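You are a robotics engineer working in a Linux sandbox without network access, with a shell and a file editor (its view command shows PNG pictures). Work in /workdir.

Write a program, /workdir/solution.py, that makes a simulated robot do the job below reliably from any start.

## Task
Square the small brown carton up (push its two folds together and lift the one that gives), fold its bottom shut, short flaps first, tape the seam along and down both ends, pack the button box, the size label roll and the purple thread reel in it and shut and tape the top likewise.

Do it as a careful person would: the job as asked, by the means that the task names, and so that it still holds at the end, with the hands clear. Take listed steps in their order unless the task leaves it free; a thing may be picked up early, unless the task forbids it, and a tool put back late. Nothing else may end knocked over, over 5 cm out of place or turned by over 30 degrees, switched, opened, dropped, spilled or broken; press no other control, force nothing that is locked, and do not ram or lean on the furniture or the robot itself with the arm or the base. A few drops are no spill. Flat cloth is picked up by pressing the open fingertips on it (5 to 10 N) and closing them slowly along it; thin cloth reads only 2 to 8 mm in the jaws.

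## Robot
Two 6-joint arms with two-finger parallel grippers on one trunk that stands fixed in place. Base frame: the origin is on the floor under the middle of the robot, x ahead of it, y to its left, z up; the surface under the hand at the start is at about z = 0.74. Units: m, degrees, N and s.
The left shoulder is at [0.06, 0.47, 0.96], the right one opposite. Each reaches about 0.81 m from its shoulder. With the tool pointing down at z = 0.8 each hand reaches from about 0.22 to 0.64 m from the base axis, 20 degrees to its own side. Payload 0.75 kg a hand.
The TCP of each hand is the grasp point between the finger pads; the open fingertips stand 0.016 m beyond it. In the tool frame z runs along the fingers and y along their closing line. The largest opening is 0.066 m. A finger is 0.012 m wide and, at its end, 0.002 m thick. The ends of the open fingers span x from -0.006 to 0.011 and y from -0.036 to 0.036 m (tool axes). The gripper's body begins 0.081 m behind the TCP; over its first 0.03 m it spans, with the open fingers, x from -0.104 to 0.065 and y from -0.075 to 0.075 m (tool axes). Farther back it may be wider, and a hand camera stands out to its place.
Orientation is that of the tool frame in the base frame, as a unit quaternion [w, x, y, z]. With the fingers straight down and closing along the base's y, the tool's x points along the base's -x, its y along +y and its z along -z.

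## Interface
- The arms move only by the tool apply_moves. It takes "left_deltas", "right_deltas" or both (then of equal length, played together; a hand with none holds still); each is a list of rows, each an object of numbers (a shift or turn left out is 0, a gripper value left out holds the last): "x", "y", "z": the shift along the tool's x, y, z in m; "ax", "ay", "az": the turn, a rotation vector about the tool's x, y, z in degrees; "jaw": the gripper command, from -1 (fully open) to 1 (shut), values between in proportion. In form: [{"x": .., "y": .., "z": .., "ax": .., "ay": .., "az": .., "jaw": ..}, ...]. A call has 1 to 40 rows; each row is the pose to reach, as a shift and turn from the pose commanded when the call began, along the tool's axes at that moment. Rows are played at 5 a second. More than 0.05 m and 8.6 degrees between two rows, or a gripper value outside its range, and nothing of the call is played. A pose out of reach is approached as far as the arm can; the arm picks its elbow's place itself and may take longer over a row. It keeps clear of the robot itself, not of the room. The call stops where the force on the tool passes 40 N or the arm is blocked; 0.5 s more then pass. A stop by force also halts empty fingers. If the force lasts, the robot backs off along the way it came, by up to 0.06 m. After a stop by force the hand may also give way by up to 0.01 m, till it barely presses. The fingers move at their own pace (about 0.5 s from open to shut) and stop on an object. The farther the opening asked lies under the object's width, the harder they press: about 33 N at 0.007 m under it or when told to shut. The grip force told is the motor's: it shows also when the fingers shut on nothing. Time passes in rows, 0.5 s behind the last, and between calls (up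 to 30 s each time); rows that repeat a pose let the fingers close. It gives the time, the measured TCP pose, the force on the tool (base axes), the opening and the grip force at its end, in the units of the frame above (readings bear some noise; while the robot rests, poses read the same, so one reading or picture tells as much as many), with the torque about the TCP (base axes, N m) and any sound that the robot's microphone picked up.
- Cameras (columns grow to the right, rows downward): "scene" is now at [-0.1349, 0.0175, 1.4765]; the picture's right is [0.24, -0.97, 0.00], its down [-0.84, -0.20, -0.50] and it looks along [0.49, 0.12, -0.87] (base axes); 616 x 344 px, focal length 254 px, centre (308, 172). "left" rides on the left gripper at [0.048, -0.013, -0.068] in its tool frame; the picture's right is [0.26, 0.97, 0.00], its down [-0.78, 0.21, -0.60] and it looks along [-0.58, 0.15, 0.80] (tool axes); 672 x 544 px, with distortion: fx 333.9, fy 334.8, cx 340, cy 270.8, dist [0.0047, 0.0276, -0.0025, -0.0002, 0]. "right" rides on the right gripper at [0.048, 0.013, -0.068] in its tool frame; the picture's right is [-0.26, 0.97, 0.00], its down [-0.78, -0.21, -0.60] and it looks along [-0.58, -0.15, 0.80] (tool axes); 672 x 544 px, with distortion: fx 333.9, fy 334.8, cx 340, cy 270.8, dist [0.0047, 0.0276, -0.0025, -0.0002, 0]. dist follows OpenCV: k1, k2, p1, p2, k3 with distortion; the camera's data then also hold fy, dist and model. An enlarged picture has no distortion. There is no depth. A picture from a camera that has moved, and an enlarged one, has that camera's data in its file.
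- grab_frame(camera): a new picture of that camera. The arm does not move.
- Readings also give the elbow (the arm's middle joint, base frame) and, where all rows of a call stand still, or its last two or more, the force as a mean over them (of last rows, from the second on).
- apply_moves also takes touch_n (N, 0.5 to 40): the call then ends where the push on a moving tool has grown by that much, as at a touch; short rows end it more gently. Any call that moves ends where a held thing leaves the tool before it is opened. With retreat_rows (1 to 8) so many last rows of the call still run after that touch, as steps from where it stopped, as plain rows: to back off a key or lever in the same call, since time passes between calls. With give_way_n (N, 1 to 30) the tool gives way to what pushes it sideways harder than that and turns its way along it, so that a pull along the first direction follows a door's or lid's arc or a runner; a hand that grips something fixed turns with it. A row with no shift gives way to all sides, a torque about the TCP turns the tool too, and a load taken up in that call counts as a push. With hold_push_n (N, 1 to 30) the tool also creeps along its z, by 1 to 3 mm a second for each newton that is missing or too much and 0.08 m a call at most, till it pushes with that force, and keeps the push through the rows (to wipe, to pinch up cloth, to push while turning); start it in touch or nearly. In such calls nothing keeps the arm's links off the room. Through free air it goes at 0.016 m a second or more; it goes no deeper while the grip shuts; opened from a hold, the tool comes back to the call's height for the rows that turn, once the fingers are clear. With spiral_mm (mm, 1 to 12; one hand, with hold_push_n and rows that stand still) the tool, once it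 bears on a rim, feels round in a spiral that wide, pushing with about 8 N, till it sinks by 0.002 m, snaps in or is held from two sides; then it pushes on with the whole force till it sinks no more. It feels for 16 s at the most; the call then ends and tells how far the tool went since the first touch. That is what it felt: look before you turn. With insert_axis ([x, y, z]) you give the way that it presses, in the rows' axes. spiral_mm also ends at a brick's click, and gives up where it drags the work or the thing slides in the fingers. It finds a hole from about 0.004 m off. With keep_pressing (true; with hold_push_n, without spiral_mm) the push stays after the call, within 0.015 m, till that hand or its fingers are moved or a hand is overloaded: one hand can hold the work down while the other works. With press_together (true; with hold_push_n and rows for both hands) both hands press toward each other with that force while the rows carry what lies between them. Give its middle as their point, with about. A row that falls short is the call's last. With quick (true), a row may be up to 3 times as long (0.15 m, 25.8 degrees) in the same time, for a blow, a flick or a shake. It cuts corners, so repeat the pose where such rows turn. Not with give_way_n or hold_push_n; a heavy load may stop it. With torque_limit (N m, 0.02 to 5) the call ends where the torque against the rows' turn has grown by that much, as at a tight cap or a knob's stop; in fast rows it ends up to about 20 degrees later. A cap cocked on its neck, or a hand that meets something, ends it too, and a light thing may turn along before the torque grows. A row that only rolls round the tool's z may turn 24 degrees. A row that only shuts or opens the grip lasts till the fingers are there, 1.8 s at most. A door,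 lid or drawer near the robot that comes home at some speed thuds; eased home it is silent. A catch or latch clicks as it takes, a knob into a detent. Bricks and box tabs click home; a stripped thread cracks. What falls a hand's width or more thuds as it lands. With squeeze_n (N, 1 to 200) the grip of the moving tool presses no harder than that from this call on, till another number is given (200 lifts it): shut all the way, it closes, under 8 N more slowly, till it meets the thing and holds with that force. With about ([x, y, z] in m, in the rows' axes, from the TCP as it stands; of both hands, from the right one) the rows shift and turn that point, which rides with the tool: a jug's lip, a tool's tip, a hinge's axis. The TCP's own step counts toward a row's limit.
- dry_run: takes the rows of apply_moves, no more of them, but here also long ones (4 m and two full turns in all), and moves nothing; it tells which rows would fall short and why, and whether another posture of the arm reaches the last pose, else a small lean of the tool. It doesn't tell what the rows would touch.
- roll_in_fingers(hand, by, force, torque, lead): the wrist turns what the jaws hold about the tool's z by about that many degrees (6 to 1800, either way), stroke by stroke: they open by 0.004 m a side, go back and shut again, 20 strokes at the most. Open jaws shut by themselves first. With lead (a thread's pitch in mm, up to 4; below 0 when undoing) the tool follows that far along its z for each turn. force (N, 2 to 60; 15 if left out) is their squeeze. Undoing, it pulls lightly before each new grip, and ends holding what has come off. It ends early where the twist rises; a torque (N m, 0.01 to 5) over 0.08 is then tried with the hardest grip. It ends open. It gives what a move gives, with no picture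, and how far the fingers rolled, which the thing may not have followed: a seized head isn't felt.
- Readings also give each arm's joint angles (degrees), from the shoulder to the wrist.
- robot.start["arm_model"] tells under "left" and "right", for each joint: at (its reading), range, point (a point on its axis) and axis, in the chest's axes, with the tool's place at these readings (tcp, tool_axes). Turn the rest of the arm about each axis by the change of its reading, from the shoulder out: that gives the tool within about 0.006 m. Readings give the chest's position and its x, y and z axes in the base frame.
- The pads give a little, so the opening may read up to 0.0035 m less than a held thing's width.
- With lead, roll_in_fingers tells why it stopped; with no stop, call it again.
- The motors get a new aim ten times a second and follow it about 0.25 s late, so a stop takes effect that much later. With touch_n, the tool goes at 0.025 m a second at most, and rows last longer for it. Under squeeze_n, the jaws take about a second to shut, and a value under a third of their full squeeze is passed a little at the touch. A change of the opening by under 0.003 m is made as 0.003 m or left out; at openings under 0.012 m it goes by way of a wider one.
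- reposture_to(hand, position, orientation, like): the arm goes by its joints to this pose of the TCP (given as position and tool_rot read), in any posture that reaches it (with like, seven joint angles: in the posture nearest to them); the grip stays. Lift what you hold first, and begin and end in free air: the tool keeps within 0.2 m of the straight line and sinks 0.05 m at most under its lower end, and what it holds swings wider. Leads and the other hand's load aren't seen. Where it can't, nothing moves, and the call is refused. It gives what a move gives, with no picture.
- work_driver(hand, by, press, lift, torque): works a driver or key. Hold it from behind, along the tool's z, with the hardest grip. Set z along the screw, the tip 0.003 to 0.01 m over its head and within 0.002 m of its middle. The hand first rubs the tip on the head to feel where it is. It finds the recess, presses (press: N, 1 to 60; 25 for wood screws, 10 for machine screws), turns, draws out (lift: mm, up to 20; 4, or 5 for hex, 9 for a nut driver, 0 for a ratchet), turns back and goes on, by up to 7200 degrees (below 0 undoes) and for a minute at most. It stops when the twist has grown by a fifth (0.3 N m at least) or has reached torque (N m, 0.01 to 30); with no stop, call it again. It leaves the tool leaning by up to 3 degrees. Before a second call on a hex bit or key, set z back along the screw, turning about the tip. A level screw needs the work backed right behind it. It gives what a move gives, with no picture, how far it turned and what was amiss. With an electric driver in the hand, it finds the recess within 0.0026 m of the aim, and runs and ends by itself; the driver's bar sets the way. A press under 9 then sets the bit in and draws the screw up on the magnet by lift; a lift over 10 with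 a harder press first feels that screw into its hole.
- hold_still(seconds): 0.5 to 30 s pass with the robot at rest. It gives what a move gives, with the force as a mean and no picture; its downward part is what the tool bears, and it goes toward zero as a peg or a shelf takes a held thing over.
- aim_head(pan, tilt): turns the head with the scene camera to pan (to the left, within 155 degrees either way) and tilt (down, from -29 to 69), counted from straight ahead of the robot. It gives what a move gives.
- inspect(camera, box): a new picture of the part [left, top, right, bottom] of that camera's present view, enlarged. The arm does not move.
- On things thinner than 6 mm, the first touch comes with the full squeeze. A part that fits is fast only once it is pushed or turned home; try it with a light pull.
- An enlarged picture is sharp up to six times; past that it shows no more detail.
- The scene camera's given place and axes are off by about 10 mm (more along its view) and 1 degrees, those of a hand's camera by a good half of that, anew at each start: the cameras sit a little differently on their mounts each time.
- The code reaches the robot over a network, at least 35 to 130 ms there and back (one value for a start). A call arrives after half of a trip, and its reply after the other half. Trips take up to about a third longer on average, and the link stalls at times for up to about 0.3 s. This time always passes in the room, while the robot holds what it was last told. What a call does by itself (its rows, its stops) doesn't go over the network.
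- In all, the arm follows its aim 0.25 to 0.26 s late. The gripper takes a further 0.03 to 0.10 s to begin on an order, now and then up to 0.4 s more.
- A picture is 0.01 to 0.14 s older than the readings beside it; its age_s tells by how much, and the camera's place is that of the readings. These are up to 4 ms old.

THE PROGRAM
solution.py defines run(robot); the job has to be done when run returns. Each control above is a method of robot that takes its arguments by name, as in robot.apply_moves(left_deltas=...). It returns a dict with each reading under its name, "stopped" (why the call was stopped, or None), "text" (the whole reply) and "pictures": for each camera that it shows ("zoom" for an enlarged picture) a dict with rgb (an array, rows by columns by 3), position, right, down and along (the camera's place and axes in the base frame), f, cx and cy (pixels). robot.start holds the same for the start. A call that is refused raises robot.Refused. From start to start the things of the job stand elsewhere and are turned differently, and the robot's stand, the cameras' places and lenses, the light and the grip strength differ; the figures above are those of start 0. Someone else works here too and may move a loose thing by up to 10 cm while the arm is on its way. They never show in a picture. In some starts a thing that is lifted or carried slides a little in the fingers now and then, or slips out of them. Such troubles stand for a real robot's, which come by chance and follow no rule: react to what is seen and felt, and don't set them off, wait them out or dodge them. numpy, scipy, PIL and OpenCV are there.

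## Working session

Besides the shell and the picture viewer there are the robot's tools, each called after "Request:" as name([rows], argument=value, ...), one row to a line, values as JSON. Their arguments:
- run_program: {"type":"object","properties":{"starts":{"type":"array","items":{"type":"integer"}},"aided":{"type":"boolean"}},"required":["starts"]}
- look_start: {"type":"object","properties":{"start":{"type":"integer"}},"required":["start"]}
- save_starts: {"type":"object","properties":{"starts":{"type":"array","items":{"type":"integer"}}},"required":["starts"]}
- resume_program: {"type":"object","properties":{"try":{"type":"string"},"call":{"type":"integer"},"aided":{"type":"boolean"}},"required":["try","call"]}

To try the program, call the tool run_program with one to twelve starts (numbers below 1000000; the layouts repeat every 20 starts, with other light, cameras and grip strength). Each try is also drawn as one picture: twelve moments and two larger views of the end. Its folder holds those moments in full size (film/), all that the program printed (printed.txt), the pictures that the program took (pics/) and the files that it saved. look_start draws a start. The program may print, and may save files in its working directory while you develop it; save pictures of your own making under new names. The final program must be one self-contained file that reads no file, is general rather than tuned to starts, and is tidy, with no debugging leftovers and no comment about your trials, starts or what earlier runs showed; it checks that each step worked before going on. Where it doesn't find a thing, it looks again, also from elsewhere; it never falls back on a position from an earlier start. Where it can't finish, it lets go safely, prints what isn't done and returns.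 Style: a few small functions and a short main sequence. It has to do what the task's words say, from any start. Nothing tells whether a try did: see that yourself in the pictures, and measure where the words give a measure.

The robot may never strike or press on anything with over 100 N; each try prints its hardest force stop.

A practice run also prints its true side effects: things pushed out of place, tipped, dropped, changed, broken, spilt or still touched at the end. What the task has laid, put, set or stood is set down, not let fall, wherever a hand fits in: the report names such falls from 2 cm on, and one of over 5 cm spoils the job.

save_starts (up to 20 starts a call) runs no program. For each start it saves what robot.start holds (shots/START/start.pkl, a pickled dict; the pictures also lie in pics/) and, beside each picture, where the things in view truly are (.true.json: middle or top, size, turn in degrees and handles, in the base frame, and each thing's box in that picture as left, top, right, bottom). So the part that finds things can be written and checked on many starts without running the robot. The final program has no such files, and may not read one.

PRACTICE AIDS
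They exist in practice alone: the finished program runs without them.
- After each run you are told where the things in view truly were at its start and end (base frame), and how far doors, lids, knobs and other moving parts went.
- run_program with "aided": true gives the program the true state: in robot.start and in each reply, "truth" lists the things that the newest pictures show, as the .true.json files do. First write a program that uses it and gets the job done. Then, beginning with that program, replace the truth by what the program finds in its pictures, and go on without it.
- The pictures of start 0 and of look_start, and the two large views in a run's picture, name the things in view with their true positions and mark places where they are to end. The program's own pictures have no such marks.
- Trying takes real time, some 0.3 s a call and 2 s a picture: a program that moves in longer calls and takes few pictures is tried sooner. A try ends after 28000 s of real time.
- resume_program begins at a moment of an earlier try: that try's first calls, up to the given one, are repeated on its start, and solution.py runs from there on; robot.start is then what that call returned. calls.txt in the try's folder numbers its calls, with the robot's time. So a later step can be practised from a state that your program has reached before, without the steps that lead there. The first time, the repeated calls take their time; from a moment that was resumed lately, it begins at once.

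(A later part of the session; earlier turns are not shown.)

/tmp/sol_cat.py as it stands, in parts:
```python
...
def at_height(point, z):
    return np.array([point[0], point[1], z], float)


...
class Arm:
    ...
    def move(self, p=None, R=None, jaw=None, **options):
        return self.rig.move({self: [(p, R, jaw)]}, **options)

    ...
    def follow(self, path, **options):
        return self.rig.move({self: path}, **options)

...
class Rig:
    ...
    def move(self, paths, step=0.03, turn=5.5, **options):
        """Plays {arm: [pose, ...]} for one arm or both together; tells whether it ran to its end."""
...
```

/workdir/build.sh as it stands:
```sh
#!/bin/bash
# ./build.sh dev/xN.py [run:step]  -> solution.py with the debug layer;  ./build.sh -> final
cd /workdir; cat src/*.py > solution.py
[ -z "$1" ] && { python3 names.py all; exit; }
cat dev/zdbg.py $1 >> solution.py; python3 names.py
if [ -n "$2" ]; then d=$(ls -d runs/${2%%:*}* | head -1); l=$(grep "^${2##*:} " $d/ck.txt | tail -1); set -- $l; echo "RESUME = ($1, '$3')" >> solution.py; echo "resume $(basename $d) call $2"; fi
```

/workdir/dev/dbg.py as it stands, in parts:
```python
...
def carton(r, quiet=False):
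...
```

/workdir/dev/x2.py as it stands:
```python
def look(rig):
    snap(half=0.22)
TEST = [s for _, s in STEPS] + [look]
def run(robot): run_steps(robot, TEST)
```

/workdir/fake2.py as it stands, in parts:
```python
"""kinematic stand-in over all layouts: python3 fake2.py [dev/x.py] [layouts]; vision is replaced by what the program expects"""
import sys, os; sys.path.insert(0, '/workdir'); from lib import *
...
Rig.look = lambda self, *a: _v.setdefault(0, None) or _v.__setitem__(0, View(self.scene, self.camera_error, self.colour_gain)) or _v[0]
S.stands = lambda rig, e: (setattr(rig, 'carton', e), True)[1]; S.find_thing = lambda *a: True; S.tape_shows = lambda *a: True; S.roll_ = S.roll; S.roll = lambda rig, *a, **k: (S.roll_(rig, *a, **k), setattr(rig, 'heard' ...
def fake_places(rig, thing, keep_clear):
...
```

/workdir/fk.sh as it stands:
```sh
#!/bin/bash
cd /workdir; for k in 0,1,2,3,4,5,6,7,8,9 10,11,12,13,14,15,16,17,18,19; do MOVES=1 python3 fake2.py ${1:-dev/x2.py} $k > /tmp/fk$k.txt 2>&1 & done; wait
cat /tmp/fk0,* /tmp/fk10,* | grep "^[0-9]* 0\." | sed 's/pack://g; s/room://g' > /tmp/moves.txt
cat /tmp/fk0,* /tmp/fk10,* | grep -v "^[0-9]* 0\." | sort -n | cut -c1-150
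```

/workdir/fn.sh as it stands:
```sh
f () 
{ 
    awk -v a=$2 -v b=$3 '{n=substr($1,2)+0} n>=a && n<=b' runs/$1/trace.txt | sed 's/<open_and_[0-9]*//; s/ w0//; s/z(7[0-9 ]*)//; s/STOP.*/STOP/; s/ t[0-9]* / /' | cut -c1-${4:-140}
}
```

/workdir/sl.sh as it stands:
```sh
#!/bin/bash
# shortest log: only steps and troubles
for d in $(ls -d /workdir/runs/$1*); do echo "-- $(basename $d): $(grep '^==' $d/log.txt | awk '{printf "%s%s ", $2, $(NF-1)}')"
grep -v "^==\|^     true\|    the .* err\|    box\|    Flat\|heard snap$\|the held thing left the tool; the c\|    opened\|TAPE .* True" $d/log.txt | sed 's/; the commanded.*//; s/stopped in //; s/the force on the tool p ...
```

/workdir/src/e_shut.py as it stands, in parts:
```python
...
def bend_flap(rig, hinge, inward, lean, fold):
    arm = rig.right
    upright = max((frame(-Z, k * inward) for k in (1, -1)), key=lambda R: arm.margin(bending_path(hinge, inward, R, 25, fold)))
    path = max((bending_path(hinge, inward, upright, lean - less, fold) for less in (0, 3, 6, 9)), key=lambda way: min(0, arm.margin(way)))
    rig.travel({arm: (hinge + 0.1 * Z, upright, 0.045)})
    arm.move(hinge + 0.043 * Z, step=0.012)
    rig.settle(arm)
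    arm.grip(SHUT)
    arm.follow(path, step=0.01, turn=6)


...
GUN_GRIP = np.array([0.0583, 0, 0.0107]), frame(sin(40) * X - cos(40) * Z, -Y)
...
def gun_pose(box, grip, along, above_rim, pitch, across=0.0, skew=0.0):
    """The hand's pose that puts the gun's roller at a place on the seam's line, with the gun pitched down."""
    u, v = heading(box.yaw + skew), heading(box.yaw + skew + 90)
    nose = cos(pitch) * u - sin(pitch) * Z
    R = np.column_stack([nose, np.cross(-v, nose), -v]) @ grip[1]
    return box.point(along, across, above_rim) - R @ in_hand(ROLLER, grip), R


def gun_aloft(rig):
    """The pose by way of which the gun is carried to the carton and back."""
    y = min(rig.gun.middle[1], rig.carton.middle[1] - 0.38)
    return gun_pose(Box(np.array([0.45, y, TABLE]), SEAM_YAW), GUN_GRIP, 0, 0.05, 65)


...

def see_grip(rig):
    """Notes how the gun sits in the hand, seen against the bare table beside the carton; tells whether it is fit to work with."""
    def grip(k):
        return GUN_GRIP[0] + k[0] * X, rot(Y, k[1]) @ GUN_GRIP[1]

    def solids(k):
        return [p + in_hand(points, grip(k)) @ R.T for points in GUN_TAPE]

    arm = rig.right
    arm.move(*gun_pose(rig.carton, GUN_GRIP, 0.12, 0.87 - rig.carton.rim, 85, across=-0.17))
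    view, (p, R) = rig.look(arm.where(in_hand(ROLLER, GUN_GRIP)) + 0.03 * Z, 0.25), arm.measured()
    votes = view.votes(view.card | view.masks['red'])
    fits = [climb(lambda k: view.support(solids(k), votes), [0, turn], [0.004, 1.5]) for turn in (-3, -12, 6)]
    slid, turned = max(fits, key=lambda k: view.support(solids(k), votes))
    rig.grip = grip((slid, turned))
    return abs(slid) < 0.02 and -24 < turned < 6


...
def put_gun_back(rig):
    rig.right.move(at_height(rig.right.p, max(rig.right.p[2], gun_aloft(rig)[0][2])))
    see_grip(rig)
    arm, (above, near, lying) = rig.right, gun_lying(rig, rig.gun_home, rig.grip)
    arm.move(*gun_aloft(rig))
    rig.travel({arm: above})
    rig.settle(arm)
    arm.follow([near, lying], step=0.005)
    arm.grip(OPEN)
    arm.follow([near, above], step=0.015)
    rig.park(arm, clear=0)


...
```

```bash
cd /workdir && python3 - <<'E'
s=open('src/e_shut.py').read()
old="""    arm = rig.right
    arm.move(*gun_pose(rig.carton, GUN_GRIP, 0.12, 0.87 - rig.carton.rim, 85, across=-0.17))
"""
new="""    arm, (p, R) = rig.right, gun_pose(rig.carton, GUN_GRIP, 0.12, 0.87 - rig.carton.rim, 85, across=-0.17)
    height = max(arm.p[2], gun_aloft(rig)[0][2])
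    arm.follow([(at_height(arm.p, height),), (at_height(p, height), R), (p,)])
"""
assert old in s; s=s.replace(old,new)
old="""    rig.right.move(at_height(rig.right.p, max(rig.right.p[2], gun_aloft(rig)[0][2])))
    see_grip(rig)
"""
assert old in s; s=s.replace(old,"    see_grip(rig)\n")
open('src/e_shut.py','w').write(s)
s=open('fake2.py').read()
s=s.replace("np.array([0.106, 0, 0.012]))[2]","np.array([0.106 if a[-1][0] > 0 else -0.11 if a[-1][0] > -0.12 else a[-1][0] + 0.003, 0, 0.012]))[2]")
open('fake2.py','w').write(s)
E
./build.sh dev/x2.py; (./fk.sh > /tmp/fk.out 2>&1 &)
```

```text
(no output)
```

Request:
run_program(starts=[2,13,5,7,1,12], aided=true)

```text
start 2: the program ran to its end; ended at 1296 s after 596 calls; force stops 0; side effects: none; picture: runs/089_start2/film.png
truly, at the start (base frame, m): small brown carton middle [0.354, -0.058, 0.742], turned -89.0 degrees; button box middle [0.325, 0.137, 0.756], turned -84.0 degrees; small brown carton inside top [0.312, -0.059, 0.808], turned -89.0 degrees; size label roll middle [0.445, 0.086, 0.755], turned -168.0 degrees; purple thread reel middle [0.485, 0.166, 0.769], turned -140.0 degrees; small brown carton back wall middle [0.357, -0.188, 0.75], turned to 178.0 degrees (shut 90.0, open 0.0); small brown carton back bottom flap middle [0.275, -0.19, 0.75], turned to 0.0 degrees (shut 90.0, open 0.0); small brown carton left wall middle [0.353, -0.028, 0.748], turned to 2.0 degrees (shut 90.0, open 0.0); small brown carton front bottom flap middle [0.272, -0.06, 0.742], turned to 0.0 degrees (shut 90.0, open 0.0); small brown carton left bottom flap middle [0.276, -0.029, 0.748], turned to 0.0 degrees (shut 90.0, open 0.0); small brown carton back top flap middle [0.438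, -0.186, 0.75], turned to 0.0 degrees (shut 90.0, open 0.0); small brown carton front top flap middle [0.435, -0.056, 0.742], turned to 0.0 degrees (shut 90.0, open 0.0); small brown carton left top flap middle [0.43, -0.026, 0.748], turned to 0.0 degrees (shut 90.0, open 0.0); green thumb knob middle [0.349, 0.31, 0.757], turned -90.0 degrees; blue thumb knob middle [0.401, 0.31, 0.757], turned -90.0 degrees; carton leaflet middle [0.641, -0.063, 0.873], turned -90.0 degrees
truly, at the end (base frame, m): small brown carton middle [0.433, -0.014, 0.854], turned 144.0 degrees; button box middle [0.325, 0.137, 0.756], turned -84.0 degrees; small brown carton inside top [0.394, -0.069, 0.896], turned 144.0 degrees; size label roll middle [0.45, 0.11, 0.755], turned -153.0 degrees; purple thread reel middle [0.485, 0.166, 0.769], turned -140.0 degrees; tension spring middle [0.349, 0.36, 0.757], turned -90.0 degrees; green thumb knob middle [0.349, 0.31, 0.757], turned -90.0 degrees; tension spring middle [0.401, 0.36, 0.757], turned -90.0 degrees; blue thumb knob middle [0.401, 0.31, 0.757], turned -90.0 degrees; yellow t-shirt middle [0.436, -0.607, 0.763], its own corners (two of the hem, then the upper outer ends) [[0.347, -0.627, 0.742], [0.417, -0.686, 0.755], [0.491, -0.695, 0.751], [0.401, -0.506, 0.741]], the middle of its top edge [0.543, -0.64, 0.754], 24% lying open; spring peg board middle [0.427, 0.335, 0.747], turned -90.0 degrees; yellow thumb knob middle [0.453, 0.31, 0.757], turned -90.0 degrees; eyelet bar middle [0.362, 0.54, 0.75], turned -88.0 degrees; tension spring middle [0.505, 0.36, 0.757], turned -90.0 degrees; red thumb knob middle [0.505, 0.31, 0.757], turned -90.0 degrees; small brown carton right wall middle [0.314, -0.011, 0.854], turned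 to 87.9 degrees (shut 90.0, open 0.0)
truly, parts that move: small brown carton back wall turns from 90 (shut) to 0 (open) degrees: 178 at the start, 48.2 to 178 on the way, 92.1 at the end; small brown carton back bottom flap turns from 90 (shut) to 0 (open) degrees: 0 at the start, -6.2 to 90.4 on the way, 52.8 at the end; small brown carton left wall turns from 90 (shut) to 0 (open) degrees: 2 at the start, 2 to 131.8 on the way, 87.9 at the end; small brown carton front bottom flap turns from 90 (shut) to 0 (open) degrees: 0 at the start, -1.5 to 90.4 on the way, 53 at the end; small brown carton left bottom flap turns from 90 (shut) to 0 (open) degrees: 0 at the start, -1.3 to 145.1 on the way, 88.2 at the end; small brown carton back top flap turns from 90 (shut) to 0 (open) degrees: 0 at the start, -3.1 to 15.5 on the way, 6.1 at the end; small brown carton front top flap turns from 90 (shut) to 0 (open) degrees: 0 at the start, -1.2 to 5.5 on the way, -0.4 at the end; small brown carton left top flap turns from 90 (shut) to 0 (open) degrees: 0 at the start, -1 to 0 on the way, -1 at the end

start 13: the program ran to its end; ended at 2053 s after 882 calls; force stops 0; side effects: none; picture: runs/089_start13/film.png
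truly, at the start (base frame, m): small brown carton middle [0.361, -0.241, 0.742], turned -73.0 degrees; button box middle [0.572, 0.003, 0.756], turned -18.0 degrees; small brown carton inside top [0.321, -0.253, 0.808], turned -73.0 degrees; size label roll middle [0.294, -0.04, 0.755], turned -21.0 degrees; purple thread reel middle [0.391, -0.043, 0.769], turned -178.0 degrees; green thumb knob middle [0.349, 0.11, 0.757], turned -90.0 degrees; blue thumb knob middle [0.401, 0.11, 0.757], turned -90.0 degrees; yellow thumb knob middle [0.453, 0.11, 0.757], turned -90.0 degrees; tension spring middle [0.349, 0.16, 0.757], turned -90.0 degrees; tension spring middle [0.401, 0.16, 0.757], turned -90.0 degrees; spring peg board middle [0.427, 0.135, 0.747], turned -90.0 degrees; red thumb knob middle [0.505, 0.11, 0.757], turned -90.0 degrees; tension spring middle [0.453, 0.16, 0.757], turned -90.0 degrees; small brown carton back bottom flap middle [0.322, -0.389, 0.75], turned to 0.0 degrees (shut 90.0, open 0.0); small brown carton front bottom flap middle [0.284, -0.265, 0.742], turned to 0.0 degrees (shut 90.0, open 0.0); small brown carton left bottom flap middle [0.279, -0.235, 0.748], turned to 0.0 degrees (shut 90.0, open 0.0)
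truly, at the end (base frame, m): small brown carton middle [0.397, -0.142, 0.854], turned 81.0 degrees; button box middle [0.572, 0.003, 0.756], turned -18.0 degrees; small brown carton inside top [0.331, -0.132, 0.896], turned 81.0 degrees; size label roll middle [0.457, 0.022, 0.755], turned -78.0 degrees; purple thread reel middle [0.315, 0.105, 0.762], turned 125.0 degrees; eyelet bar middle [0.362, 0.34, 0.75], turned -88.0 degrees; red tape gun middle [0.414, -0.568, 0.769], turned 12.0 degrees; tension spring middle [0.371, 0.182, 0.757], turned -94.0 degrees; small brown carton left wall middle [0.317, -0.225, 0.854], turned to 87.6 degrees (shut 90.0, open 0.0); small brown carton left bottom flap middle [0.323, -0.193, 0.897], turned to 92.3 degrees (shut 90.0, open 0.0); tension spring middle [0.423, 0.178, 0.757], turned -94.0 degrees; green thumb knob middle [0.368, 0.133, 0.757], turned -95.0 degrees; disc peg board middle [0.427, 0.545, 0.753], turned -90.0 degrees; blue thumb knob middle [0.419, 0.129, 0.757], turned -95.0 degrees; tension spring middle [0.475, 0.173, 0.757], turned -94.0 degrees; spring peg board middle [0.448, 0.151, 0.747], turned -95.0 degrees
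truly, parts that move: small brown carton back bottom flap turns from 90 (shut) to 0 (open) degrees: 0 at the start, -42.6 to 90.5 on the way, -7.7 at the end; small brown carton front bottom flap turns from 90 (shut) to 0 (open) degrees: 0 at the start, -0.8 to 90.5 on the way, 53.2 at the end; small brown carton left bottom flap turns from 90 (shut) to 0 (open) degrees: 0 at the start, -0.7 to 159.8 on the way, 92.3 at the end; small brown carton back wall turns from 90 (shut) to 0 (open) degrees: 178 at the start, 46.2 to 178 on the way, 92.4 at the end; small brown carton back top flap turns from 90 (shut) to 0 (open) degrees: 0 at the start, -3.3 to 13.6 on the way, 1.8 at the end; small brown carton left wall turns from 90 (shut) to 0 (open) degrees: 2 at the start, 2 to 133.8 on the way, 87.6 at the end; small brown carton front top flap turns from 90 (shut) to 0 (open) degrees: 0 at the start, -9.9 to 8 on the way, -0.6 at the end; small brown carton left top flap turns from 90 (shut) to 0 (open) degrees: 0 at the start, 0 to 0 on the way, 0 at the end

start 5: the program ran to its end; ended at 1277 s after 528 calls; force stops 0; side effects: none; picture: runs/089_start5/film.png
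truly, at the start (base frame, m): small brown carton middle [0.392, -0.161, 0.742], turned -92.0 degrees; button box middle [0.299, -0.001, 0.756], turned -90.0 degrees; small brown carton inside top [0.35, -0.16, 0.808], turned -92.0 degrees; size label roll middle [0.407, 0.067, 0.755], turned 43.0 degrees; purple thread reel middle [0.492, 0.035, 0.769], turned 34.0 degrees; small brown carton back wall middle [0.389, -0.291, 0.75], turned to 178.0 degrees (shut 90.0, open 0.0); small brown carton back bottom flap middle [0.307, -0.288, 0.75], turned to 0.0 degrees (shut 90.0, open 0.0); small brown carton left wall middle [0.393, -0.131, 0.748], turned to 2.0 degrees (shut 90.0, open 0.0); small brown carton front bottom flap middle [0.311, -0.158, 0.742], turned to 0.0 degrees (shut 90.0, open 0.0); small brown carton left bottom flap middle [0.316, -0.128, 0.748], turned to 0.0 degrees (shut 90.0, open 0.0); small brown carton back top flap middle [0.47, -0.293, 0.75], turned to 0.0 degrees (shut 90.0, open 0.0); small brown carton front top flap middle [0.474, -0.163, 0.742], turned to 0.0 degrees (shut 90.0, open 0.0); small brown carton left top flap middle [0.47, -0.133, 0.748], turned to 0.0 degrees (shut 90.0, open 0.0); green thumb knob middle [0.349, 0.21, 0.757], turned -90.0 degrees; carton leaflet middle [0.636, -0.16, 0.873], turned -90.0 degrees; blue thumb knob middle [0.401, 0.21, 0.757], turned -90.0 degrees
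truly, at the end (base frame, m): small brown carton middle [0.329, -0.226, 0.791], turned 152.0 degrees; button box middle [0.33, -0.133, 0.763], turned -115.0 degrees; small brown carton inside top [0.36, -0.167, 0.748], turned 152.0 degrees; size label roll middle [0.392, -0.145, 0.761], turned 57.0 degrees; purple thread reel middle [0.349, -0.205, 0.773], turned -142.0 degrees; tension spring middle [0.349, 0.26, 0.757], turned -90.0 degrees; eyelet bar middle [0.362, 0.44, 0.75], turned -88.0 degrees; tension spring middle [0.401, 0.26, 0.757], turned -90.0 degrees; green thumb knob middle [0.349, 0.21, 0.757], turned -90.0 degrees; red tape gun middle [0.444, -0.475, 0.769], turned 8.0 degrees; small brown carton front top flap middle [0.329, -0.225, 0.872], turned to 0.9 degrees (shut 90.0, open 0.0); blue thumb knob middle [0.401, 0.21, 0.757], turned -90.0 degrees; tension spring middle [0.453, 0.26, 0.757], turned -90.0 degrees; spring peg board middle [0.427, 0.235, 0.747], turned -90.0 degrees; yellow t-shirt middle [0.436, -0.707, 0.763], its own corners (two of the hem, then the upper outer ends) [[0.347, -0.727, 0.742], [0.417, -0.786, 0.755], [0.492, -0.795, 0.751], [0.401, -0.606, 0.741]], the middle of its top edge [0.543, -0.74, 0.754], 24% lying open; yellow thumb knob middle [0.453, 0.21, 0.757], turned -90.0 degrees
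truly, parts that move: small brown carton back wall turns from 90 (shut) to 0 (open) degrees: 178 at the start, 45.7 to 178 on the way, 92.2 at the end; small brown carton back bottom flap turns from 90 (shut) to 0 (open) degrees: 0 at the start, -1.7 to 90.4 on the way, 89.6 at the end; small brown carton left wall turns from 90 (shut) to 0 (open) degrees: 2 at the start, 2 to 134.3 on the way, 87.8 at the end; small brown carton front bottom flap turns from 90 (shut) to 0 (open) degrees: 0 at the start, -1.2 to 90.8 on the way, 89.7 at the end; small brown carton left bottom flap turns from 90 (shut) to 0 (open) degrees: 0 at the start, 0 to 145 on the way, 89.6 at the end; small brown carton back top flap turns from 90 (shut) to 0 (open) degrees: 0 at the start, -1.8 to 6.5 on the way, -1.5 at the end; small brown carton front top flap turns from 90 (shut) to 0 (open) degrees: 0 at the start, -1.6 to 6.6 on the way, 0.9 at the end; small brown carton left top flap turns from 90 (shut) to 0 (open) degrees: 0 at the start, -1.4 to 142.2 on the way, 85.5 at the end

start 7: the program ran to its end; ended at 1873 s after 836 calls; force stops 0; side effects: none; picture: runs/089_start7/film.png
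truly, at the start (base frame, m): small brown carton middle [0.427, 0.035, 0.742], turned -90.0 degrees; button box middle [0.323, 0.178, 0.756], turned 143.0 degrees; small brown carton inside top [0.385, 0.035, 0.808], turned -90.0 degrees; size label roll middle [0.447, 0.23, 0.755], turned -90.0 degrees; purple thread reel middle [0.593, 0.256, 0.769], turned 13.0 degrees; green thumb knob middle [0.399, 0.36, 0.757], turned -90.0 degrees; blue thumb knob middle [0.451, 0.36, 0.757], turned -90.0 degrees; tension spring middle [0.399, 0.41, 0.757], turned -90.0 degrees; tension spring middle [0.451, 0.41, 0.757], turned -90.0 degrees; yellow thumb knob middle [0.503, 0.36, 0.757], turned -90.0 degrees; spring peg board middle [0.477, 0.385, 0.747], turned -90.0 degrees; tension spring middle [0.503, 0.41, 0.757], turned -90.0 degrees; red thumb knob middle [0.555, 0.36, 0.757], turned -90.0 degrees; small brown carton back bottom flap middle [0.346, -0.095, 0.75], turned to 0.0 degrees (shut 90.0, open 0.0); small brown carton front bottom flap middle [0.346, 0.035, 0.742], turned to 0.0 degrees (shut 90.0, open 0.0); small brown carton left bottom flap middle [0.35, 0.065, 0.748], turned to 0.0 degrees (shut 90.0, open 0.0)
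truly, at the end (base frame, m): small brown carton middle [0.44, -0.054, 0.79], turned -36.0 degrees; button box middle [0.323, 0.178, 0.756], turned 143.0 degrees; size label roll middle [0.447, 0.23, 0.755], turned -90.0 degrees; purple thread reel middle [0.593, 0.256, 0.769], turned 13.0 degrees; green thumb knob middle [0.399, 0.36, 0.757], turned -90.0 degrees; tension spring middle [0.399, 0.41, 0.757], turned -90.0 degrees; blue thumb knob middle [0.451, 0.36, 0.757], turned -90.0 degrees; tension spring middle [0.451, 0.41, 0.757], turned -90.0 degrees; yellow t-shirt middle [0.486, -0.557, 0.763], its own corners (two of the hem, then the upper outer ends) [[0.397, -0.577, 0.742], [0.467, -0.636, 0.755], [0.541, -0.645, 0.751], [0.451, -0.456, 0.741]], the middle of its top edge [0.593, -0.59, 0.754], 24% lying open; spring peg board middle [0.477, 0.385, 0.747], turned -90.0 degrees; yellow thumb knob middle [0.503, 0.36, 0.757], turned -90.0 degrees; tension spring middle [0.503, 0.41, 0.757], turned -90.0 degrees; eyelet bar middle [0.412, 0.59, 0.75], turned -88.0 degrees; red thumb knob middle [0.555, 0.36, 0.757], turned -90.0 degrees; tension spring middle [0.555, 0.41, 0.757], turned -90.0 degrees; small brown carton back top flap middle [0.368, -0.165, 0.872], turned to 1.2 degrees (shut 90.0, open 0.0)
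truly, parts that move: small brown carton back bottom flap turns from 90 (shut) to 0 (open) degrees: 0 at the start, -3.6 to 90.4 on the way, 89.6 at the end; small brown carton front bottom flap turns from 90 (shut) to 0 (open) degrees: 0 at the start, -0.5 to 90.5 on the way, 90.2 at the end; small brown carton left bottom flap turns from 90 (shut) to 0 (open) degrees: 0 at the start, 0 to 139.1 on the way, 89.9 at the end; small brown carton left wall turns from 90 (shut) to 0 (open) degrees: 2 at the start, 2 to 134.6 on the way, 87 at the end; small brown carton left top flap turns from 90 (shut) to 0 (open) degrees: 0 at the start, -0.4 to 0 on the way, -0.2 at the end; small brown carton right bottom flap turns from 90 (shut) to 0 (open) degrees: -0 at the start, -0 to 141.5 on the way, 89.9 at the end; small brown carton front top flap turns from 90 (shut) to 0 (open) degrees: 0 at the start, -1 to 17.1 on the way, 2 at the end; small brown carton back wall turns from 90 (shut) to 0 (open) degrees: 178 at the start, 45.4 to 178 on the way, 93 at the end

start 1: the program ran to its end; ended at 2297 s after 923 calls; force stops 0; side effects: none; picture: runs/089_start1/film.png
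truly, at the start (base frame, m): small brown carton middle [0.378, -0.118, 0.742], turned -87.0 degrees; button box middle [0.283, 0.024, 0.756], turned 83.0 degrees; small brown carton inside top [0.336, -0.12, 0.808], turned -87.0 degrees; size label roll middle [0.378, 0.09, 0.755], turned 88.0 degrees; purple thread reel middle [0.532, 0.101, 0.769], turned 134.0 degrees; small brown carton back top flap middle [0.467, -0.243, 0.75], turned to 0.0 degrees (shut 90.0, open 0.0); small brown carton back wall middle [0.386, -0.247, 0.75], turned to 178.0 degrees (shut 90.0, open 0.0); carton leaflet middle [0.61, -0.165, 0.873], turned -89.0 degrees; small brown carton back bottom flap middle [0.305, -0.252, 0.75], turned to 0.0 degrees (shut 90.0, open 0.0); small brown carton front top flap middle [0.46, -0.113, 0.742], turned to 0.0 degrees (shut 90.0, open 0.0); small brown carton left top flap middle [0.454, -0.083, 0.748], turned to 0.0 degrees (shut 90.0, open 0.0); small brown carton left wall middle [0.377, -0.088, 0.748], turned to 2.0 degrees (shut 90.0, open 0.0); green thumb knob middle [0.349, 0.21, 0.757], turned -90.0 degrees; small brown carton front bottom flap middle [0.297, -0.123, 0.742], turned to 0.0 degrees (shut 90.0, open 0.0); blue thumb knob middle [0.401, 0.21, 0.757], turned -90.0 degrees; small brown carton left bottom flap middle [0.299, -0.092, 0.748], turned to 0.0 degrees (shut 90.0, open 0.0)
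truly, at the end (base frame, m): small brown carton middle [0.393, -0.099, 0.79], turned -35.0 degrees; button box middle [0.33, -0.11, 0.763], turned 53.0 degrees; small brown carton inside top [0.355, -0.154, 0.748], turned -35.0 degrees; size label roll middle [0.391, -0.139, 0.761], turned 85.0 degrees; purple thread reel middle [0.351, -0.184, 0.774], turned 30.0 degrees; tension spring middle [0.349, 0.26, 0.757], turned -90.0 degrees; eyelet bar middle [0.362, 0.44, 0.75], turned -88.0 degrees; tension spring middle [0.401, 0.26, 0.757], turned -90.0 degrees; green thumb knob middle [0.349, 0.21, 0.757], turned -90.0 degrees; blue thumb knob middle [0.401, 0.21, 0.757], turned -90.0 degrees; tension spring middle [0.453, 0.26, 0.757], turned -90.0 degrees; spring peg board middle [0.427, 0.235, 0.747], turned -90.0 degrees; yellow t-shirt middle [0.436, -0.707, 0.763], its own corners (two of the hem, then the upper outer ends) [[0.347, -0.727, 0.742], [0.417, -0.786, 0.755], [0.491, -0.795, 0.751], [0.401, -0.606, 0.741]], the middle of its top edge [0.543, -0.74, 0.754], 24% lying open; yellow thumb knob middle [0.453, 0.21, 0.757], turned -90.0 degrees; red tape gun middle [0.502, -0.481, 0.769], turned -1.0 degrees; tension spring middle [0.505, 0.26, 0.757], turned -90.0 degrees
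truly, parts that move: small brown carton back top flap turns from 90 (shut) to 0 (open) degrees: 0 at the start, -1.8 to 90.4 on the way, 90 at the end; small brown carton back wall turns from 90 (shut) to 0 (open) degrees: 178 at the start, 48.1 to 178 on the way, 90.7 at the end; small brown carton back bottom flap turns from 90 (shut) to 0 (open) degrees: 0 at the start, -1.2 to 90.4 on the way, 90 at the end; small brown carton front top flap turns from 90 (shut) to 0 (open) degrees: 0 at the start, -1.4 to 90.9 on the way, 90.4 at the end; small brown carton left top flap turns from 90 (shut) to 0 (open) degrees: 0 at the start, -0.2 to 141.4 on the way, 90 at the end; small brown carton left wall turns from 90 (shut) to 0 (open) degrees: 2 at the start, 2 to 131.9 on the way, 89.3 at the end; small brown carton front bottom flap turns from 90 (shut) to 0 (open) degrees: 0 at the start, -1.4 to 90.4 on the way, 90 at the end; small brown carton left bottom flap turns from 90 (shut) to 0 (open) degrees: 0 at the start, -1.4 to 143.4 on the way, 89.6 at the end

start 12: the program ran to its end; ended at 2736 s after 1144 calls; force stops 0; side effects: none; picture: runs/089_start12/film.png
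truly, at the start (base frame, m): small brown carton middle [0.387, -0.248, 0.742], turned -98.0 degrees; button box middle [0.328, 0.02, 0.756], turned -165.0 degrees; small brown carton inside top [0.346, -0.243, 0.808], turned -98.0 degrees; size label roll middle [0.367, -0.063, 0.755], turned 95.0 degrees; purple thread reel middle [0.52, -0.057, 0.769], turned -29.0 degrees; small brown carton back wall middle [0.369, -0.377, 0.75], turned to 178.0 degrees (shut 90.0, open 0.0); small brown carton back bottom flap middle [0.289, -0.366, 0.75], turned to 0.0 degrees (shut 90.0, open 0.0); small brown carton back top flap middle [0.45, -0.388, 0.75], turned to 0.0 degrees (shut 90.0, open 0.0); green thumb knob middle [0.399, 0.11, 0.757], turned -90.0 degrees; small brown carton left bottom flap middle [0.315, -0.208, 0.748], turned to 0.0 degrees (shut 90.0, open 0.0); blue thumb knob middle [0.451, 0.11, 0.757], turned -90.0 degrees; small brown carton front bottom flap middle [0.307, -0.237, 0.742], turned to 0.0 degrees (shut 90.0, open 0.0); tension spring middle [0.399, 0.16, 0.757], turned -90.0 degrees; small brown carton left wall middle [0.391, -0.219, 0.748], turned to 2.0 degrees (shut 90.0, open 0.0); red tape gun middle [0.462, -0.558, 0.769], turned 5.0 degrees; small brown carton front top flap middle [0.468, -0.26, 0.742], turned to 0.0 degrees (shut 90.0, open 0.0)
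truly, at the end (base frame, m): small brown carton middle [0.426, -0.074, 0.79], turned -35.0 degrees; button box middle [0.36, -0.088, 0.763], turned -120.0 degrees; size label roll middle [0.435, -0.124, 0.762], turned 42.0 degrees; purple thread reel middle [0.378, -0.16, 0.772], turned 174.0 degrees; eyelet bar middle [0.412, 0.34, 0.75], turned -88.0 degrees; red tape gun middle [0.462, -0.56, 0.769], turned 5.0 degrees; tension spring middle [0.399, 0.16, 0.757], turned -90.0 degrees; green thumb knob middle [0.399, 0.11, 0.757], turned -90.0 degrees; disc peg board middle [0.477, 0.545, 0.753], turned -90.0 degrees; blue thumb knob middle [0.451, 0.11, 0.757], turned -90.0 degrees; tension spring middle [0.503, 0.16, 0.757], turned -90.0 degrees
truly, parts that move: small brown carton back wall turns from 90 (shut) to 0 (open) degrees: 178 at the start, 46.3 to 178 on the way, 91.7 at the end; small brown carton back bottom flap turns from 90 (shut) to 0 (open) degrees: 0 at the start, -2.7 to 90.4 on the way, 90 at the end; small brown carton back top flap turns from 90 (shut) to 0 (open) degrees: 0 at the start, -2 to 90.4 on the way, 89.2 at the end; small brown carton left bottom flap turns from 90 (shut) to 0 (open) degrees: 0 at the start, -1.1 to 146.4 on the way, 89.7 at the end; small brown carton front bottom flap turns from 90 (shut) to 0 (open) degrees: 0 at the start, -1.5 to 90.4 on the way, 90 at the end; small brown carton left wall turns from 90 (shut) to 0 (open) degrees: 2 at the start, 2 to 133.7 on the way, 88.3 at the end; small brown carton front top flap turns from 90 (shut) to 0 (open) degrees: 0 at the start, -1.5 to 90.4 on the way, 90.4 at the end; small brown carton left top flap turns from 90 (shut) to 0 (open) degrees: 0 at the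 start, -1 to 143.4 on the way, 90.6 at the end
```

```bash
cd /workdir && ./sl.sh 089 150 30; cat /tmp/fk.out | grep -v "pack\|open_and"
```

```text
-- 089_start1: 0#0 1#7 2#38 3#45 4#46 5#116 6#136 7#194 8#235 9#545 10#560 11#671 12#711 13#741 14#921 end#922 
    cal 9 9 (-3 5 8) [ 0.4 -0.1  0.5] L [-0.   0.1 -0.   0.1  1.6  0. ] R [-1.6 -0.2  1.1  2.1  1.2  0. ]
    drag
    GRIP True 5 -7
    TAPE ran False
    GRIP True 5 -11
    drag
    GRIP True 4 -7
    TAPE ran False
    GRIP True 6 -9
    GRIP True 4 -10
  #447 heard snap, rip
    TAPE ran False
    GRIP True 4 -11
    GRIP True 3 -10
  #521 heard rip, snap
    GRIP True -8 -12
  #663 SHORT right hand : row 1 (row 1: joint 6 at its end (1 is at the shoulder); short by 0.011 m and 1.0 degrees)
  #667 SHORT right hand : row 16 (row 16: joint 6 at its end (1 is at the shoulder); short by 0.011 m and 1.0 degrees)
  #668 SHORT right hand : row 2 (row 2: joint 6 at its end (1 is at the shoulder); short by 0.018 m and 0.0 degrees)
    GRIP True 6 -8
    TAPE ran False
    GRIP True 4 -12
    drag
    GRIP True 6 -8
  #898 heard rip, snap, rip
    GRIP True -4 -9
-- 089_start12: 0#0 1#7 2#38 3#45 4#92 5#194 6#211 7#267 8#294 9#444 10#459 11#724 12#773 13#800 14#1142 end#1143 
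    cal 9 9 (19 10 -6) [-0.6 -0.   0.3] L [ 1.3 -0.  -0.2 -4.8 -2.   0. ] R [ 0.2  0.1  0.3 -1.5 -2.5  0. ]
    drag
    GRIP True 10 -14
  #328 heard snap, rip
    TAPE ran False
    GRIP True 8 -13
    GRIP True 9 -13
  #393 heard rip, snap
    GRIP True -4 -11
  #692 DROPPED something slipped out of the fingers
    GRIP True 10 -14
  #832 heard snap, rip
    GRIP True -5 -10
    TAPE shows False
    GRIP True 10 -14
  #906 heard snap, rip
    GRIP True -7 -11
  #936 heard thud
  #936 DROPPED something slipped out of the fingers
    TAPE shows False
  #977 DROPPED something slipped out of the fingers
    GRIP True 9 -15
  #1024 heard snap, rip
    GRIP True -7 -11
    TAPE shows False
    GRIP True 11 -14
  #1097 heard snap, rip
  #1120 heard snap, rip
    GRIP True -3 -13
-- 089_start13: 0#0 1#7 2#38 3#45 4#118 5#188 6#206 7#261 8#301 
    cal 7 9 (4 2 0) [0.1 0.2 0.9] L [-0.7 -0.3  0.7 -0.7  0.2  0. ] R [ 0.  -0.1  0.5  0.6 -3.   0. ]
    drag
    GRIP True 6 -11
    TAPE ran False
    GRIP True -1 2
    drag
    GRIP True 9 -11
    GRIP False 2 6
    TAPE shows False
    drag
    GRIP True 11 -11
    TAPE ran False
    GRIP True 4 -12
    drag
    GRIP True 9 -11
    TAPE ran False
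    GRIP True 6 -7
    drag
    GRIP True 7 -11
  #732 heard rip, snap
    GRIP True -3 -4
    TAPE shows False
    drag
FAILED Failed('the carton could not be put straight') slide_home:1287 < tape:1389 < run_steps:1676
-- 089_start2: 0#0 1#8 2#39 3#46 4#47 5#116 6#134 7#188 8#229 
    cal 9 8 (-7 -11 4) [0.7 0.9 1. ] L [-1.8 -0.1  0.6  1.2  2.1  0. ] R [-1.  -0.5  0.9  3.1 -1.6  0. ]
    drag
  #69 SHORT left hand : row 6 (row 6: the arm would meet the robot's body; short by 0.009 m and 0.0 degrees)
  #82 SHORT left hand : row 1 (row 1: the arm would meet the robot's body; short by 0.004 m and 0.0 degrees)
    GRIP True 5 -12
    TAPE ran False
    GRIP True 3 -12
    drag
    GRIP True 5 -14
    TAPE ran False
    GRIP True 2 -14
    drag
    GRIP True 4 -13
    TAPE ran False
    GRIP True -1 -13
    drag
FAILED Failed('the carton could not be put straight') slide_home:1287 < tape:1389 < run_steps:1676
-- 089_start5: 0#0 1#8 2#39 3#46 4#47 5#119 6#138 7#202 8#241 9#322 10#337 11#431 12#482 
    cal 9 8 (5 0 15) [-0.5  0.1 -1. ] L [ 1.5 -0.  -0.3 -4.2 -0.1  0. ] R [ 0.3 -0.4  0.7 -2.3 -0.6  0. ]
    drag
    GRIP True 14 -10
    GRIP True 3 -9
FAILED Failed('the carton could not be turned') set_in_place:1077 < fold_long_flaps:1159 < run_steps:1676
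-- 089_start7: 0#0 1#8 2#39 3#46 4#47 5#99 6#119 7#194 8#234 9#770 10#784 
    cal 9 8 (6 -2 -5) [-0.6  0.3  0.3] L [ 1.3 -0.2  0.4 -4.8 -0.1  0. ] R [ 0.5  0.   0.7 -2.6 -0.9  0. ]
    GRIP True -8 -15
    TAPE ran False
    GRIP True -11 -14
    drag
    GRIP True 4 -16
    TAPE ran False
    GRIP True 2 -16
    drag
  #476 DROPPED something slipped out of the fingers
    GRIP True -9 -13
    TAPE ran False
    GRIP True -11 -12
    drag
    GRIP True -5 -17
    TAPE ran False
    GRIP True -5 -17
    drag
    GRIP True 3 -14
  #747 heard rip, snap
    GRIP True -7 -12
FAILED Failed('the carton could not be turned') set_in_place:1077 < pack:1559 < run_steps:1676
park                 L reach          -5 lay 13 @L reach | lays 13 lines L reach
t=1264
t=1273
3make_room           L reach          -1 lay 14 @1519 | lays 14 lines 1519
7fold_long_flaps     R BOX            11 lay 15 @P1159 | lays 10,13,15,16 lines P1159
7fold_long_flaps     R BOX            11 lay 4 @P1159 | lays 1,2,3,4,5,8 lines P1159
12fold_long_flaps    R BOX            11 lay 13 @P1159 | lays 10,13,15,16 lines P1159
12fold_long_flaps    R BOX            11 lay 5 @P1159 | lays 1,2,3,4,5,8 lines P1159
13tape               L q2              2 lay 17 @1301 | lays 11,12,13,14,17,19 lines 1301,1318
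13tape               L q2              2 lay 5 @1301 | lays 5,6 lines 1301,1318
13tape               L reach          -5 lay 12 @1301 | lays 11,12,13,14,17,19 lines 1301
13tape               L reach         -11 lay 6 @1301 | lays 5,6 lines 1301
13tape               R deck           -4 lay 15 @1691 | lays 10,13,15,16 lines 1691
13tape               R deck           -4 lay 4 @1691 | lays 1,2,3,4,5,8 lines 1691
```

```bash
cd /workdir && cat tp.sh; . ./fn.sh; grep -n "box #\|true (" runs/089_start2/log.txt | sed -n '14,45p' | cut -c1-170; ./tp.sh 089_start2 229 300
```

```text
#!/bin/bash
# tape trace: run first last
d=$(ls -d /workdir/runs/$1* | tail -1)
awk -v a=$2 -v b=$3 '{n=substr($1,2)+0} n>=a && n<=b' $d/trace.txt | python3 -c "
import sys,re
L=sys.stdin.read().split('\n'); box=''
for i,l in enumerate(L):
    m=re.search(r'\|\| (\([^)]*\) y\S+ t\S+)',l)
    if m: box=m.group(1)
    h=re.search(r'HEARD (.*)',l); h=h.group(1).replace('rip','r').replace(', ','') if h else ''
    if ' roll' in l and i+1<len(L) and 'ROLLER at' in L[i+1]:
        t=re.search(r'true(\([^)]*\))',l); f=re.search(r'F\([^)]*\)',l)
        print(L[i+1].replace('ROLLER ',''), 'true'+t.group(1) if t else '', f.group(0), h, box); box=''
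    elif h or 'STOP' in l: print(l.split()[0], l.split()[2][:12], h, 'STOP' if 'STOP' in l else '')
"
36:     true (384 -52 854) yaw 145.0 tilt 90 z [0.806, 0.902];batf=1.0 baw=93.0 fbof=-1.4 ftf=0.6 lbof=87.8 lw=87.0 rbof=86.4 rw=87.0
38:    box #189 (342 -100) yaw -34.9 angle 84.6 flaps [0. 0.] err (-1 5) 0.1 true angle 87.0
39:    box #202 (354 -108) yaw -34.8 angle 84.5 flaps [0. 0.] err (-1 5) 0.2 true angle 87.0
40:    box #203 (356 -109) yaw -33.7 angle 87.5 flaps [-2. -1.] err (1 4) 1.3 true angle 87.0
41:    box #215 (353 -108) yaw -33.7 angle 87.5 flaps [53. -0.] err (1 4) 1.3 true angle 87.0
42:    box #229 (352 -104) yaw -33.9 angle 87.5 flaps [46. 53.] err (0 3) 1.1 true angle 87.4
43:     true (392 -54 854) yaw 145.0 tilt 90 z [0.806, 0.902];babof=47.6 batf=1.0 baw=92.6 fbof=53.1 ftf=1.4 lbof=88.5 lw=87.4 rbof=88.3 rw=87.4
46:    box #231 (352 -104) yaw -33.9 angle 87.5 flaps [46. 53.] err (0 3) 1.1 true angle 87.4
48:    box #246 (352 -104) yaw -33.7 angle 87.5 flaps [45. 54.] err (0 3) 1.3 true angle 87.4
49:    box #253 (359 -94) yaw -36.1 angle 87.5 flaps [90 90] err (1 5) 0.9 true angle 87.0
54:    box #298 (361 -71) yaw -45.9 angle 87.5 flaps [65. 91.] err (0 3) 1.1 true angle 87.7
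56:    box #331 (355 -113) yaw -33.7 angle 87.5 flaps [52. 94.] err (1 3) 1.3 true angle 87.9
58:    box #345 (355 -113) yaw -33.7 angle 87.5 flaps [53. 60.] err (1 3) 1.3 true angle 87.9
59:    box #352 (360 -105) yaw -34.7 angle 87.5 flaps [90 90] err (2 6) 1.3 true angle 87.7
64:    box #396 (361 -79) yaw -46.5 angle 87.5 flaps [68. 88.] err (0 4) 1.5 true angle 89.2
66:    box #429 (355 -114) yaw -34.9 angle 87.5 flaps [50. 63.] err (1 3) 1.1 true angle 89.2
68:    box #442 (355 -113) yaw -34.8 angle 87.5 flaps [50. 57.] err (0 3) 1.2 true angle 89.2
69:    box #449 (361 -104) yaw -36.2 angle 87.5 flaps [90 90] err (0 3) 1.8 true angle 88.5
74:    box #494 (402 -33) yaw -23.3 angle 87.5 flaps [42. 54.] err (0 4) 1.7 true angle 89.2
76:    box #528 (392 -57) yaw -30.9 angle 87.5 flaps [51. 64.] err (1 4) 1.1 true angle 88.6
78:    box #561 (396 -50) yaw -31.3 angle 87.5 flaps [52. 72.] err (1 4) 0.7 true angle 88.0
81:     true (433 -14 854) yaw 144.0 tilt 90 z [0.806, 0.902];babof=52.8 batf=6.1 baw=92.1 fbof=53.0 lbof=88.2 ltf=-1.0 lw=87.9 rbof=88.2 rtf=1.3 rw=87.9
#254 at(127 -4 -71) cmd(130 -55) true(119 -7 -62) F(0 0 -1)  (400 -47 854) y143 t90
#258 at(114 4 -56) cmd(88 -55) true(112 1 -50) F(17 2 -3)  (400 -46 854) y143 t90
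#259 at(112 1 -53) cmd(91 -49) true(111 -2 -48) F(-3 -6 -10)  
#260 at(112 2 -50) cmd(89 -45) true(112 -2 -44) F(5 -3 -11) r 
#261 at(111 1 -35) cmd(89 -30) true(110 -1 -29) F(5 -4 -12) r 
#262 at(111 2 -14) cmd(88 -8) true(111 0 -8) F(4 -3 -11) r 
#263 at(71 4 32) cmd(68 32) true(62 -1 40) F(14 8 3)  (401 -46 854) y143 t90
#264 at(71 14 19) cmd(68 -2) true(61 5 28) F(10 5 11)  (400 -46 854) y143 t90
#265 at(11 10 19) cmd(-5 3) true(-1 3 28) F(11 5 6) snap (400 -46 854) y143 t90
#268 at(-13 7 13) cmd(-20 3) true(-11 -22 19) F(-3 -8 -1)  (412 -31 854) y133 t90
#275 at(-115 11 8) cmd(-115 5) true(-113 -39 15) F(-4 -10 -7)  (411 -31 854) y133 t90
```

```bash
cd /workdir && . ./fn.sh; f 089_start2 246 277 230 | grep -v "ROLLER at" | sed 's/ROLLER est([^)]*)//; s/batf=[-0-9]*//; s/ftf=[-0-9]*//'
```

```text
#246 look390<see_box839
#247 travel344<hold_down1293 |L (368 19 963) e(-4 4 -9) F(-7 7 1) w66
#248 hold_down1294<hold_shut1305 |L (349 -12 963) e(-2 2 -9) F(-4 5 2) w66
#249 settle332<hold_down1295 |L (350 -13 966) e(-2 1 -6) F(0 0 -6) w66
#250 settle332<hold_down1295 |L (352 -14 971) e(0 0 -1) F(-1 0 -6) w66
#251 hold_down1296<hold_shut1305 |L (305 -84 971) e(1 2 -1) F(-5 10 -2) w66
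#252 hold_down1297<hold_shut1305 |L (302 -89 909) e(-8 -14 36) F(-4 2 19) w66 || (400 -48 854) y143 t90 z(806 902) babof=73 fbof=88 lbof=90 lw=87 rbof=89
#253 look390<see_box839
#254 roll1320<tape_far_1328 |R (524 -196 992) e(-3 -3 -17) F(0 0 -1) w22  true(119 -7 -62) || (400 -47 854) y143 t90 z(806 902) babof=74 fbof=89  lbof=90 lw=87 rbof=90
#255 settle332<tape_far_1329 |R (529 -192 1001) e(2 0 -8) F(-12 -6 -7) w22  true(120 0 -51)
#256 settle332<tape_far_1329 |R (532 -190 1006) e(4 3 -3) F(-12 -6 -8) w22  true(120 4 -46)
#257 settle332<tape_far_1329 |R (533 -189 1007) e(6 4 -2) F(-13 -5 -8) w22  true(122 4 -46)
#258 roll1320<tape_far_1332 |R (513 -179 1009) e(19 -11 0) F(17 2 -3) w22  true(112 1 -50) || (400 -46 854) y143 t90 z(806 902) babof=74 fbof=89  lbof=90 lw=87 rbof=90
#259 roll1320<tape_far_1332 |R (511 -179 1011) e(15 -9 -4) F(-3 -6 -10) w22  true(111 -2 -48)
#260 roll1320<tape_far_1332 |R (512 -179 1014) e(18 -10 -4) F(5 -3 -11) w22  true(112 -2 -44) HEARD rip
#261 roll1320<tape_far_1332 |R (511 -178 1029) e(17 -10 -5) F(5 -4 -12) w22  true(110 -1 -29) HEARD rip
#262 roll1320<tape_far_1332 |R (512 -178 1051) e(18 -9 -5) F(4 -3 -11) w22  true(111 0 -8) HEARD rip
#263 roll1320<tape_far_1334 |R (476 -143 1098) e(10 7 -2) F(14 8 3) w22  true(62 -1 40) || (401 -46 854) y143 t90 z(806 902) babof=74 fbof=89  lbof=90 lw=87 rbof=90
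#264 roll1320<tape_top1343 |R (476 -144 1087) e(10 7 21) F(10 5 11) w22  true(61 5 28) || (400 -46 854) y143 t90 z(806 902) babof=76 fbof=90  lbof=90 lw=87 rbof=90
#265 roll1320<tape_top1344 |R (425 -108 1087) e(18 -1 16) F(11 5 6) w22  true(-1 3 28) || (400 -46 854) y143 t90 z(806 902) babof=76 fbof=90 lbof=90 lw=87 rbof=90 HEARD snap
#266 let_up1314<tape_top1345 |L (301 -75 913) e(-10 1 -16) F(-2 -3 -12) w66 || (399 -38 854) y141 t90 z(806 902) babof=72  fbof=84  lbof=90 lw=88 rbof=89
#267 let_up1315<tape_top1345 |L (366 -1 969) e(3 2 -1) F(0 0 -6) w66 || (413 -30 854) y133 t90 z(806 902) babof=75 fbof=74 lbof=89 lw=88 rbof=89
#268 roll1320<tape_top1346 |R (365 -65 1089) e(11 4 10) F(-3 -8 -1) w22  true(-11 -22 19) || (412 -31 854) y133 t90 z(806 902) babof=86 fbof=80 lbof=89 lw=88 rbof=90
#269 travel344<hold_down1293 |L (462 -34 959) e(-2 1 -13) F(-12 9 1) || (412 -31 854) y133 t90 z(806 902) babof=87 fbof=81 lbof=89 lw=88 rbof=90
#270 hold_down1294<tape_top1347 |L (438 -62 917) e(-5 1 -10) F(1 -2 4)
#271 settle332<hold_down1295 |L (442 -62 923) e(-1 1 -4) F(-13 11 0)
#272 settle332<hold_down1295 |L (443 -62 926) e(0 1 -1) F(-12 10 0)
#273 hold_down1296<tape_top1347 |L (409 -114 924) e(4 2 -3) F(-9 10 2)
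#274 hold_down1297<tape_top1347 |L (413 -121 906) e(8 -5 33) F(5 -2 16) || (412 -31 854) y133 t90 z(806 902) babof=88 fbof=90 lbof=90 lw=88 rbof=90
#275 roll1320<tape_top1348 |R (298 -7 1082) e(4 8 2) F(-4 -10 -7) w22  true(-113 -39 15) || (411 -31 854) y133 t90 z(806 902) babof=72 fbof=90 lbof=90 lw=88 rbof=90
#276 tape_seam1370<tape1392 |R (299 -4 1160) e(5 11 0) F(-6 -13 -13) w22  true(-113 -39 91) || (411 -31 854) y133 t90 z(806 902) babof=53 fbof=90 lbof=90 lw=88 rbof=90
#277 let_up1314<tape_seam1371 |L (410 -115 923) e(5 1 -5) F(0 0 -4) || (411 -31 854) y133 t90 z(806 902) babof=53 fbof=76 lbof=89 lw=88 rbof=88
```

```bash
cd /workdir && for r in 13 7 1 12; do echo "== $r"; ./tp.sh 089_start$r 0 2000 | grep -B3 "snap" | grep "cmd(68 -2)\|cmd(-5 " | head -8; done
```

```text
== 13
#335 at(87 5 12) cmd(68 -2) true(102 5 8) F(12 0 7)  (387 -98 854) y149 t90
#336 at(47 5 12) cmd(-5 -4) true(103 2 9) F(19 -2 6)  (384 -97 854) y149 t90
#433 at(61 2 11) cmd(-5 -5) true(102 4 10) F(20 -5 6)  (388 -99 854) y147 t90
#540 at(74 18 29) cmd(68 -2) true(68 6 32) F(9 4 17)  (394 -104 854) y145 t90
#541 at(3 10 31) cmd(-5 13) true(-3 6 32) F(10 3 8) snap (394 -104 854) y145 t90
#637 at(89 5 11) cmd(68 -2) true(104 2 8) F(10 0 9)  (383 -98 854) y146 t90
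#638 at(60 5 11) cmd(-5 -5) true(102 8 9) F(21 -5 7)  (379 -98 854) y145 t90
== 7
#266 at(71 12 17) cmd(68 -2) true(59 3 31) F(12 6 10)  (449 -53 854) y142 t90
#267 at(15 12 18) cmd(-5 1) true(3 3 31) F(11 3 5) snap (449 -53 854) y142 t90
#402 at(70 14 21) cmd(68 -2) true(56 3 35) F(12 6 12)  (441 -50 854) y143 t90
#403 at(20 10 22) cmd(-5 5) true(9 3 34) F(13 2 8)  (441 -50 854) y143 t90
#515 at(69 11 18) cmd(68 -2) true(55 2 34) F(12 5 9)  (443 -48 854) y144 t90
#516 at(19 9 19) cmd(-5 2) true(7 0 33) F(14 2 8) snap (443 -48 854) y144 t90
#610 at(72 14 16) cmd(68 -2) true(60 2 30) F(14 7 10)  (444 -50 854) y147 t90
#611 at(16 8 17) cmd(-5 0) true(5 4 30) F(14 4 9) snap (443 -50 854) y147 t90
== 1
#335 at(87 5 12) cmd(68 -2) true(102 5 8) F(12 0 7)  (387 -98 854) y149 t90
#336 at(47 5 12) cmd(-5 -4) true(103 2 9) F(19 -2 6)  (384 -97 854) y149 t90
#433 at(61 2 11) cmd(-5 -5) true(102 4 10) F(20 -5 6)  (388 -99 854) y147 t90
#540 at(74 18 29) cmd(68 -2) true(68 6 32) F(9 4 17)  (394 -104 854) y145 t90
#541 at(3 10 31) cmd(-5 13) true(-3 6 32) F(10 3 8) snap (394 -104 854) y145 t90
#637 at(89 5 11) cmd(68 -2) true(104 2 8) F(10 0 9)  (383 -98 854) y146 t90
#638 at(60 5 11) cmd(-5 -5) true(102 8 9) F(21 -5 7)  (379 -98 854) y145 t90
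== 12
#328 at(70 9 14) cmd(68 -2) true(63 6 15) F(14 6 9) snapr 
```

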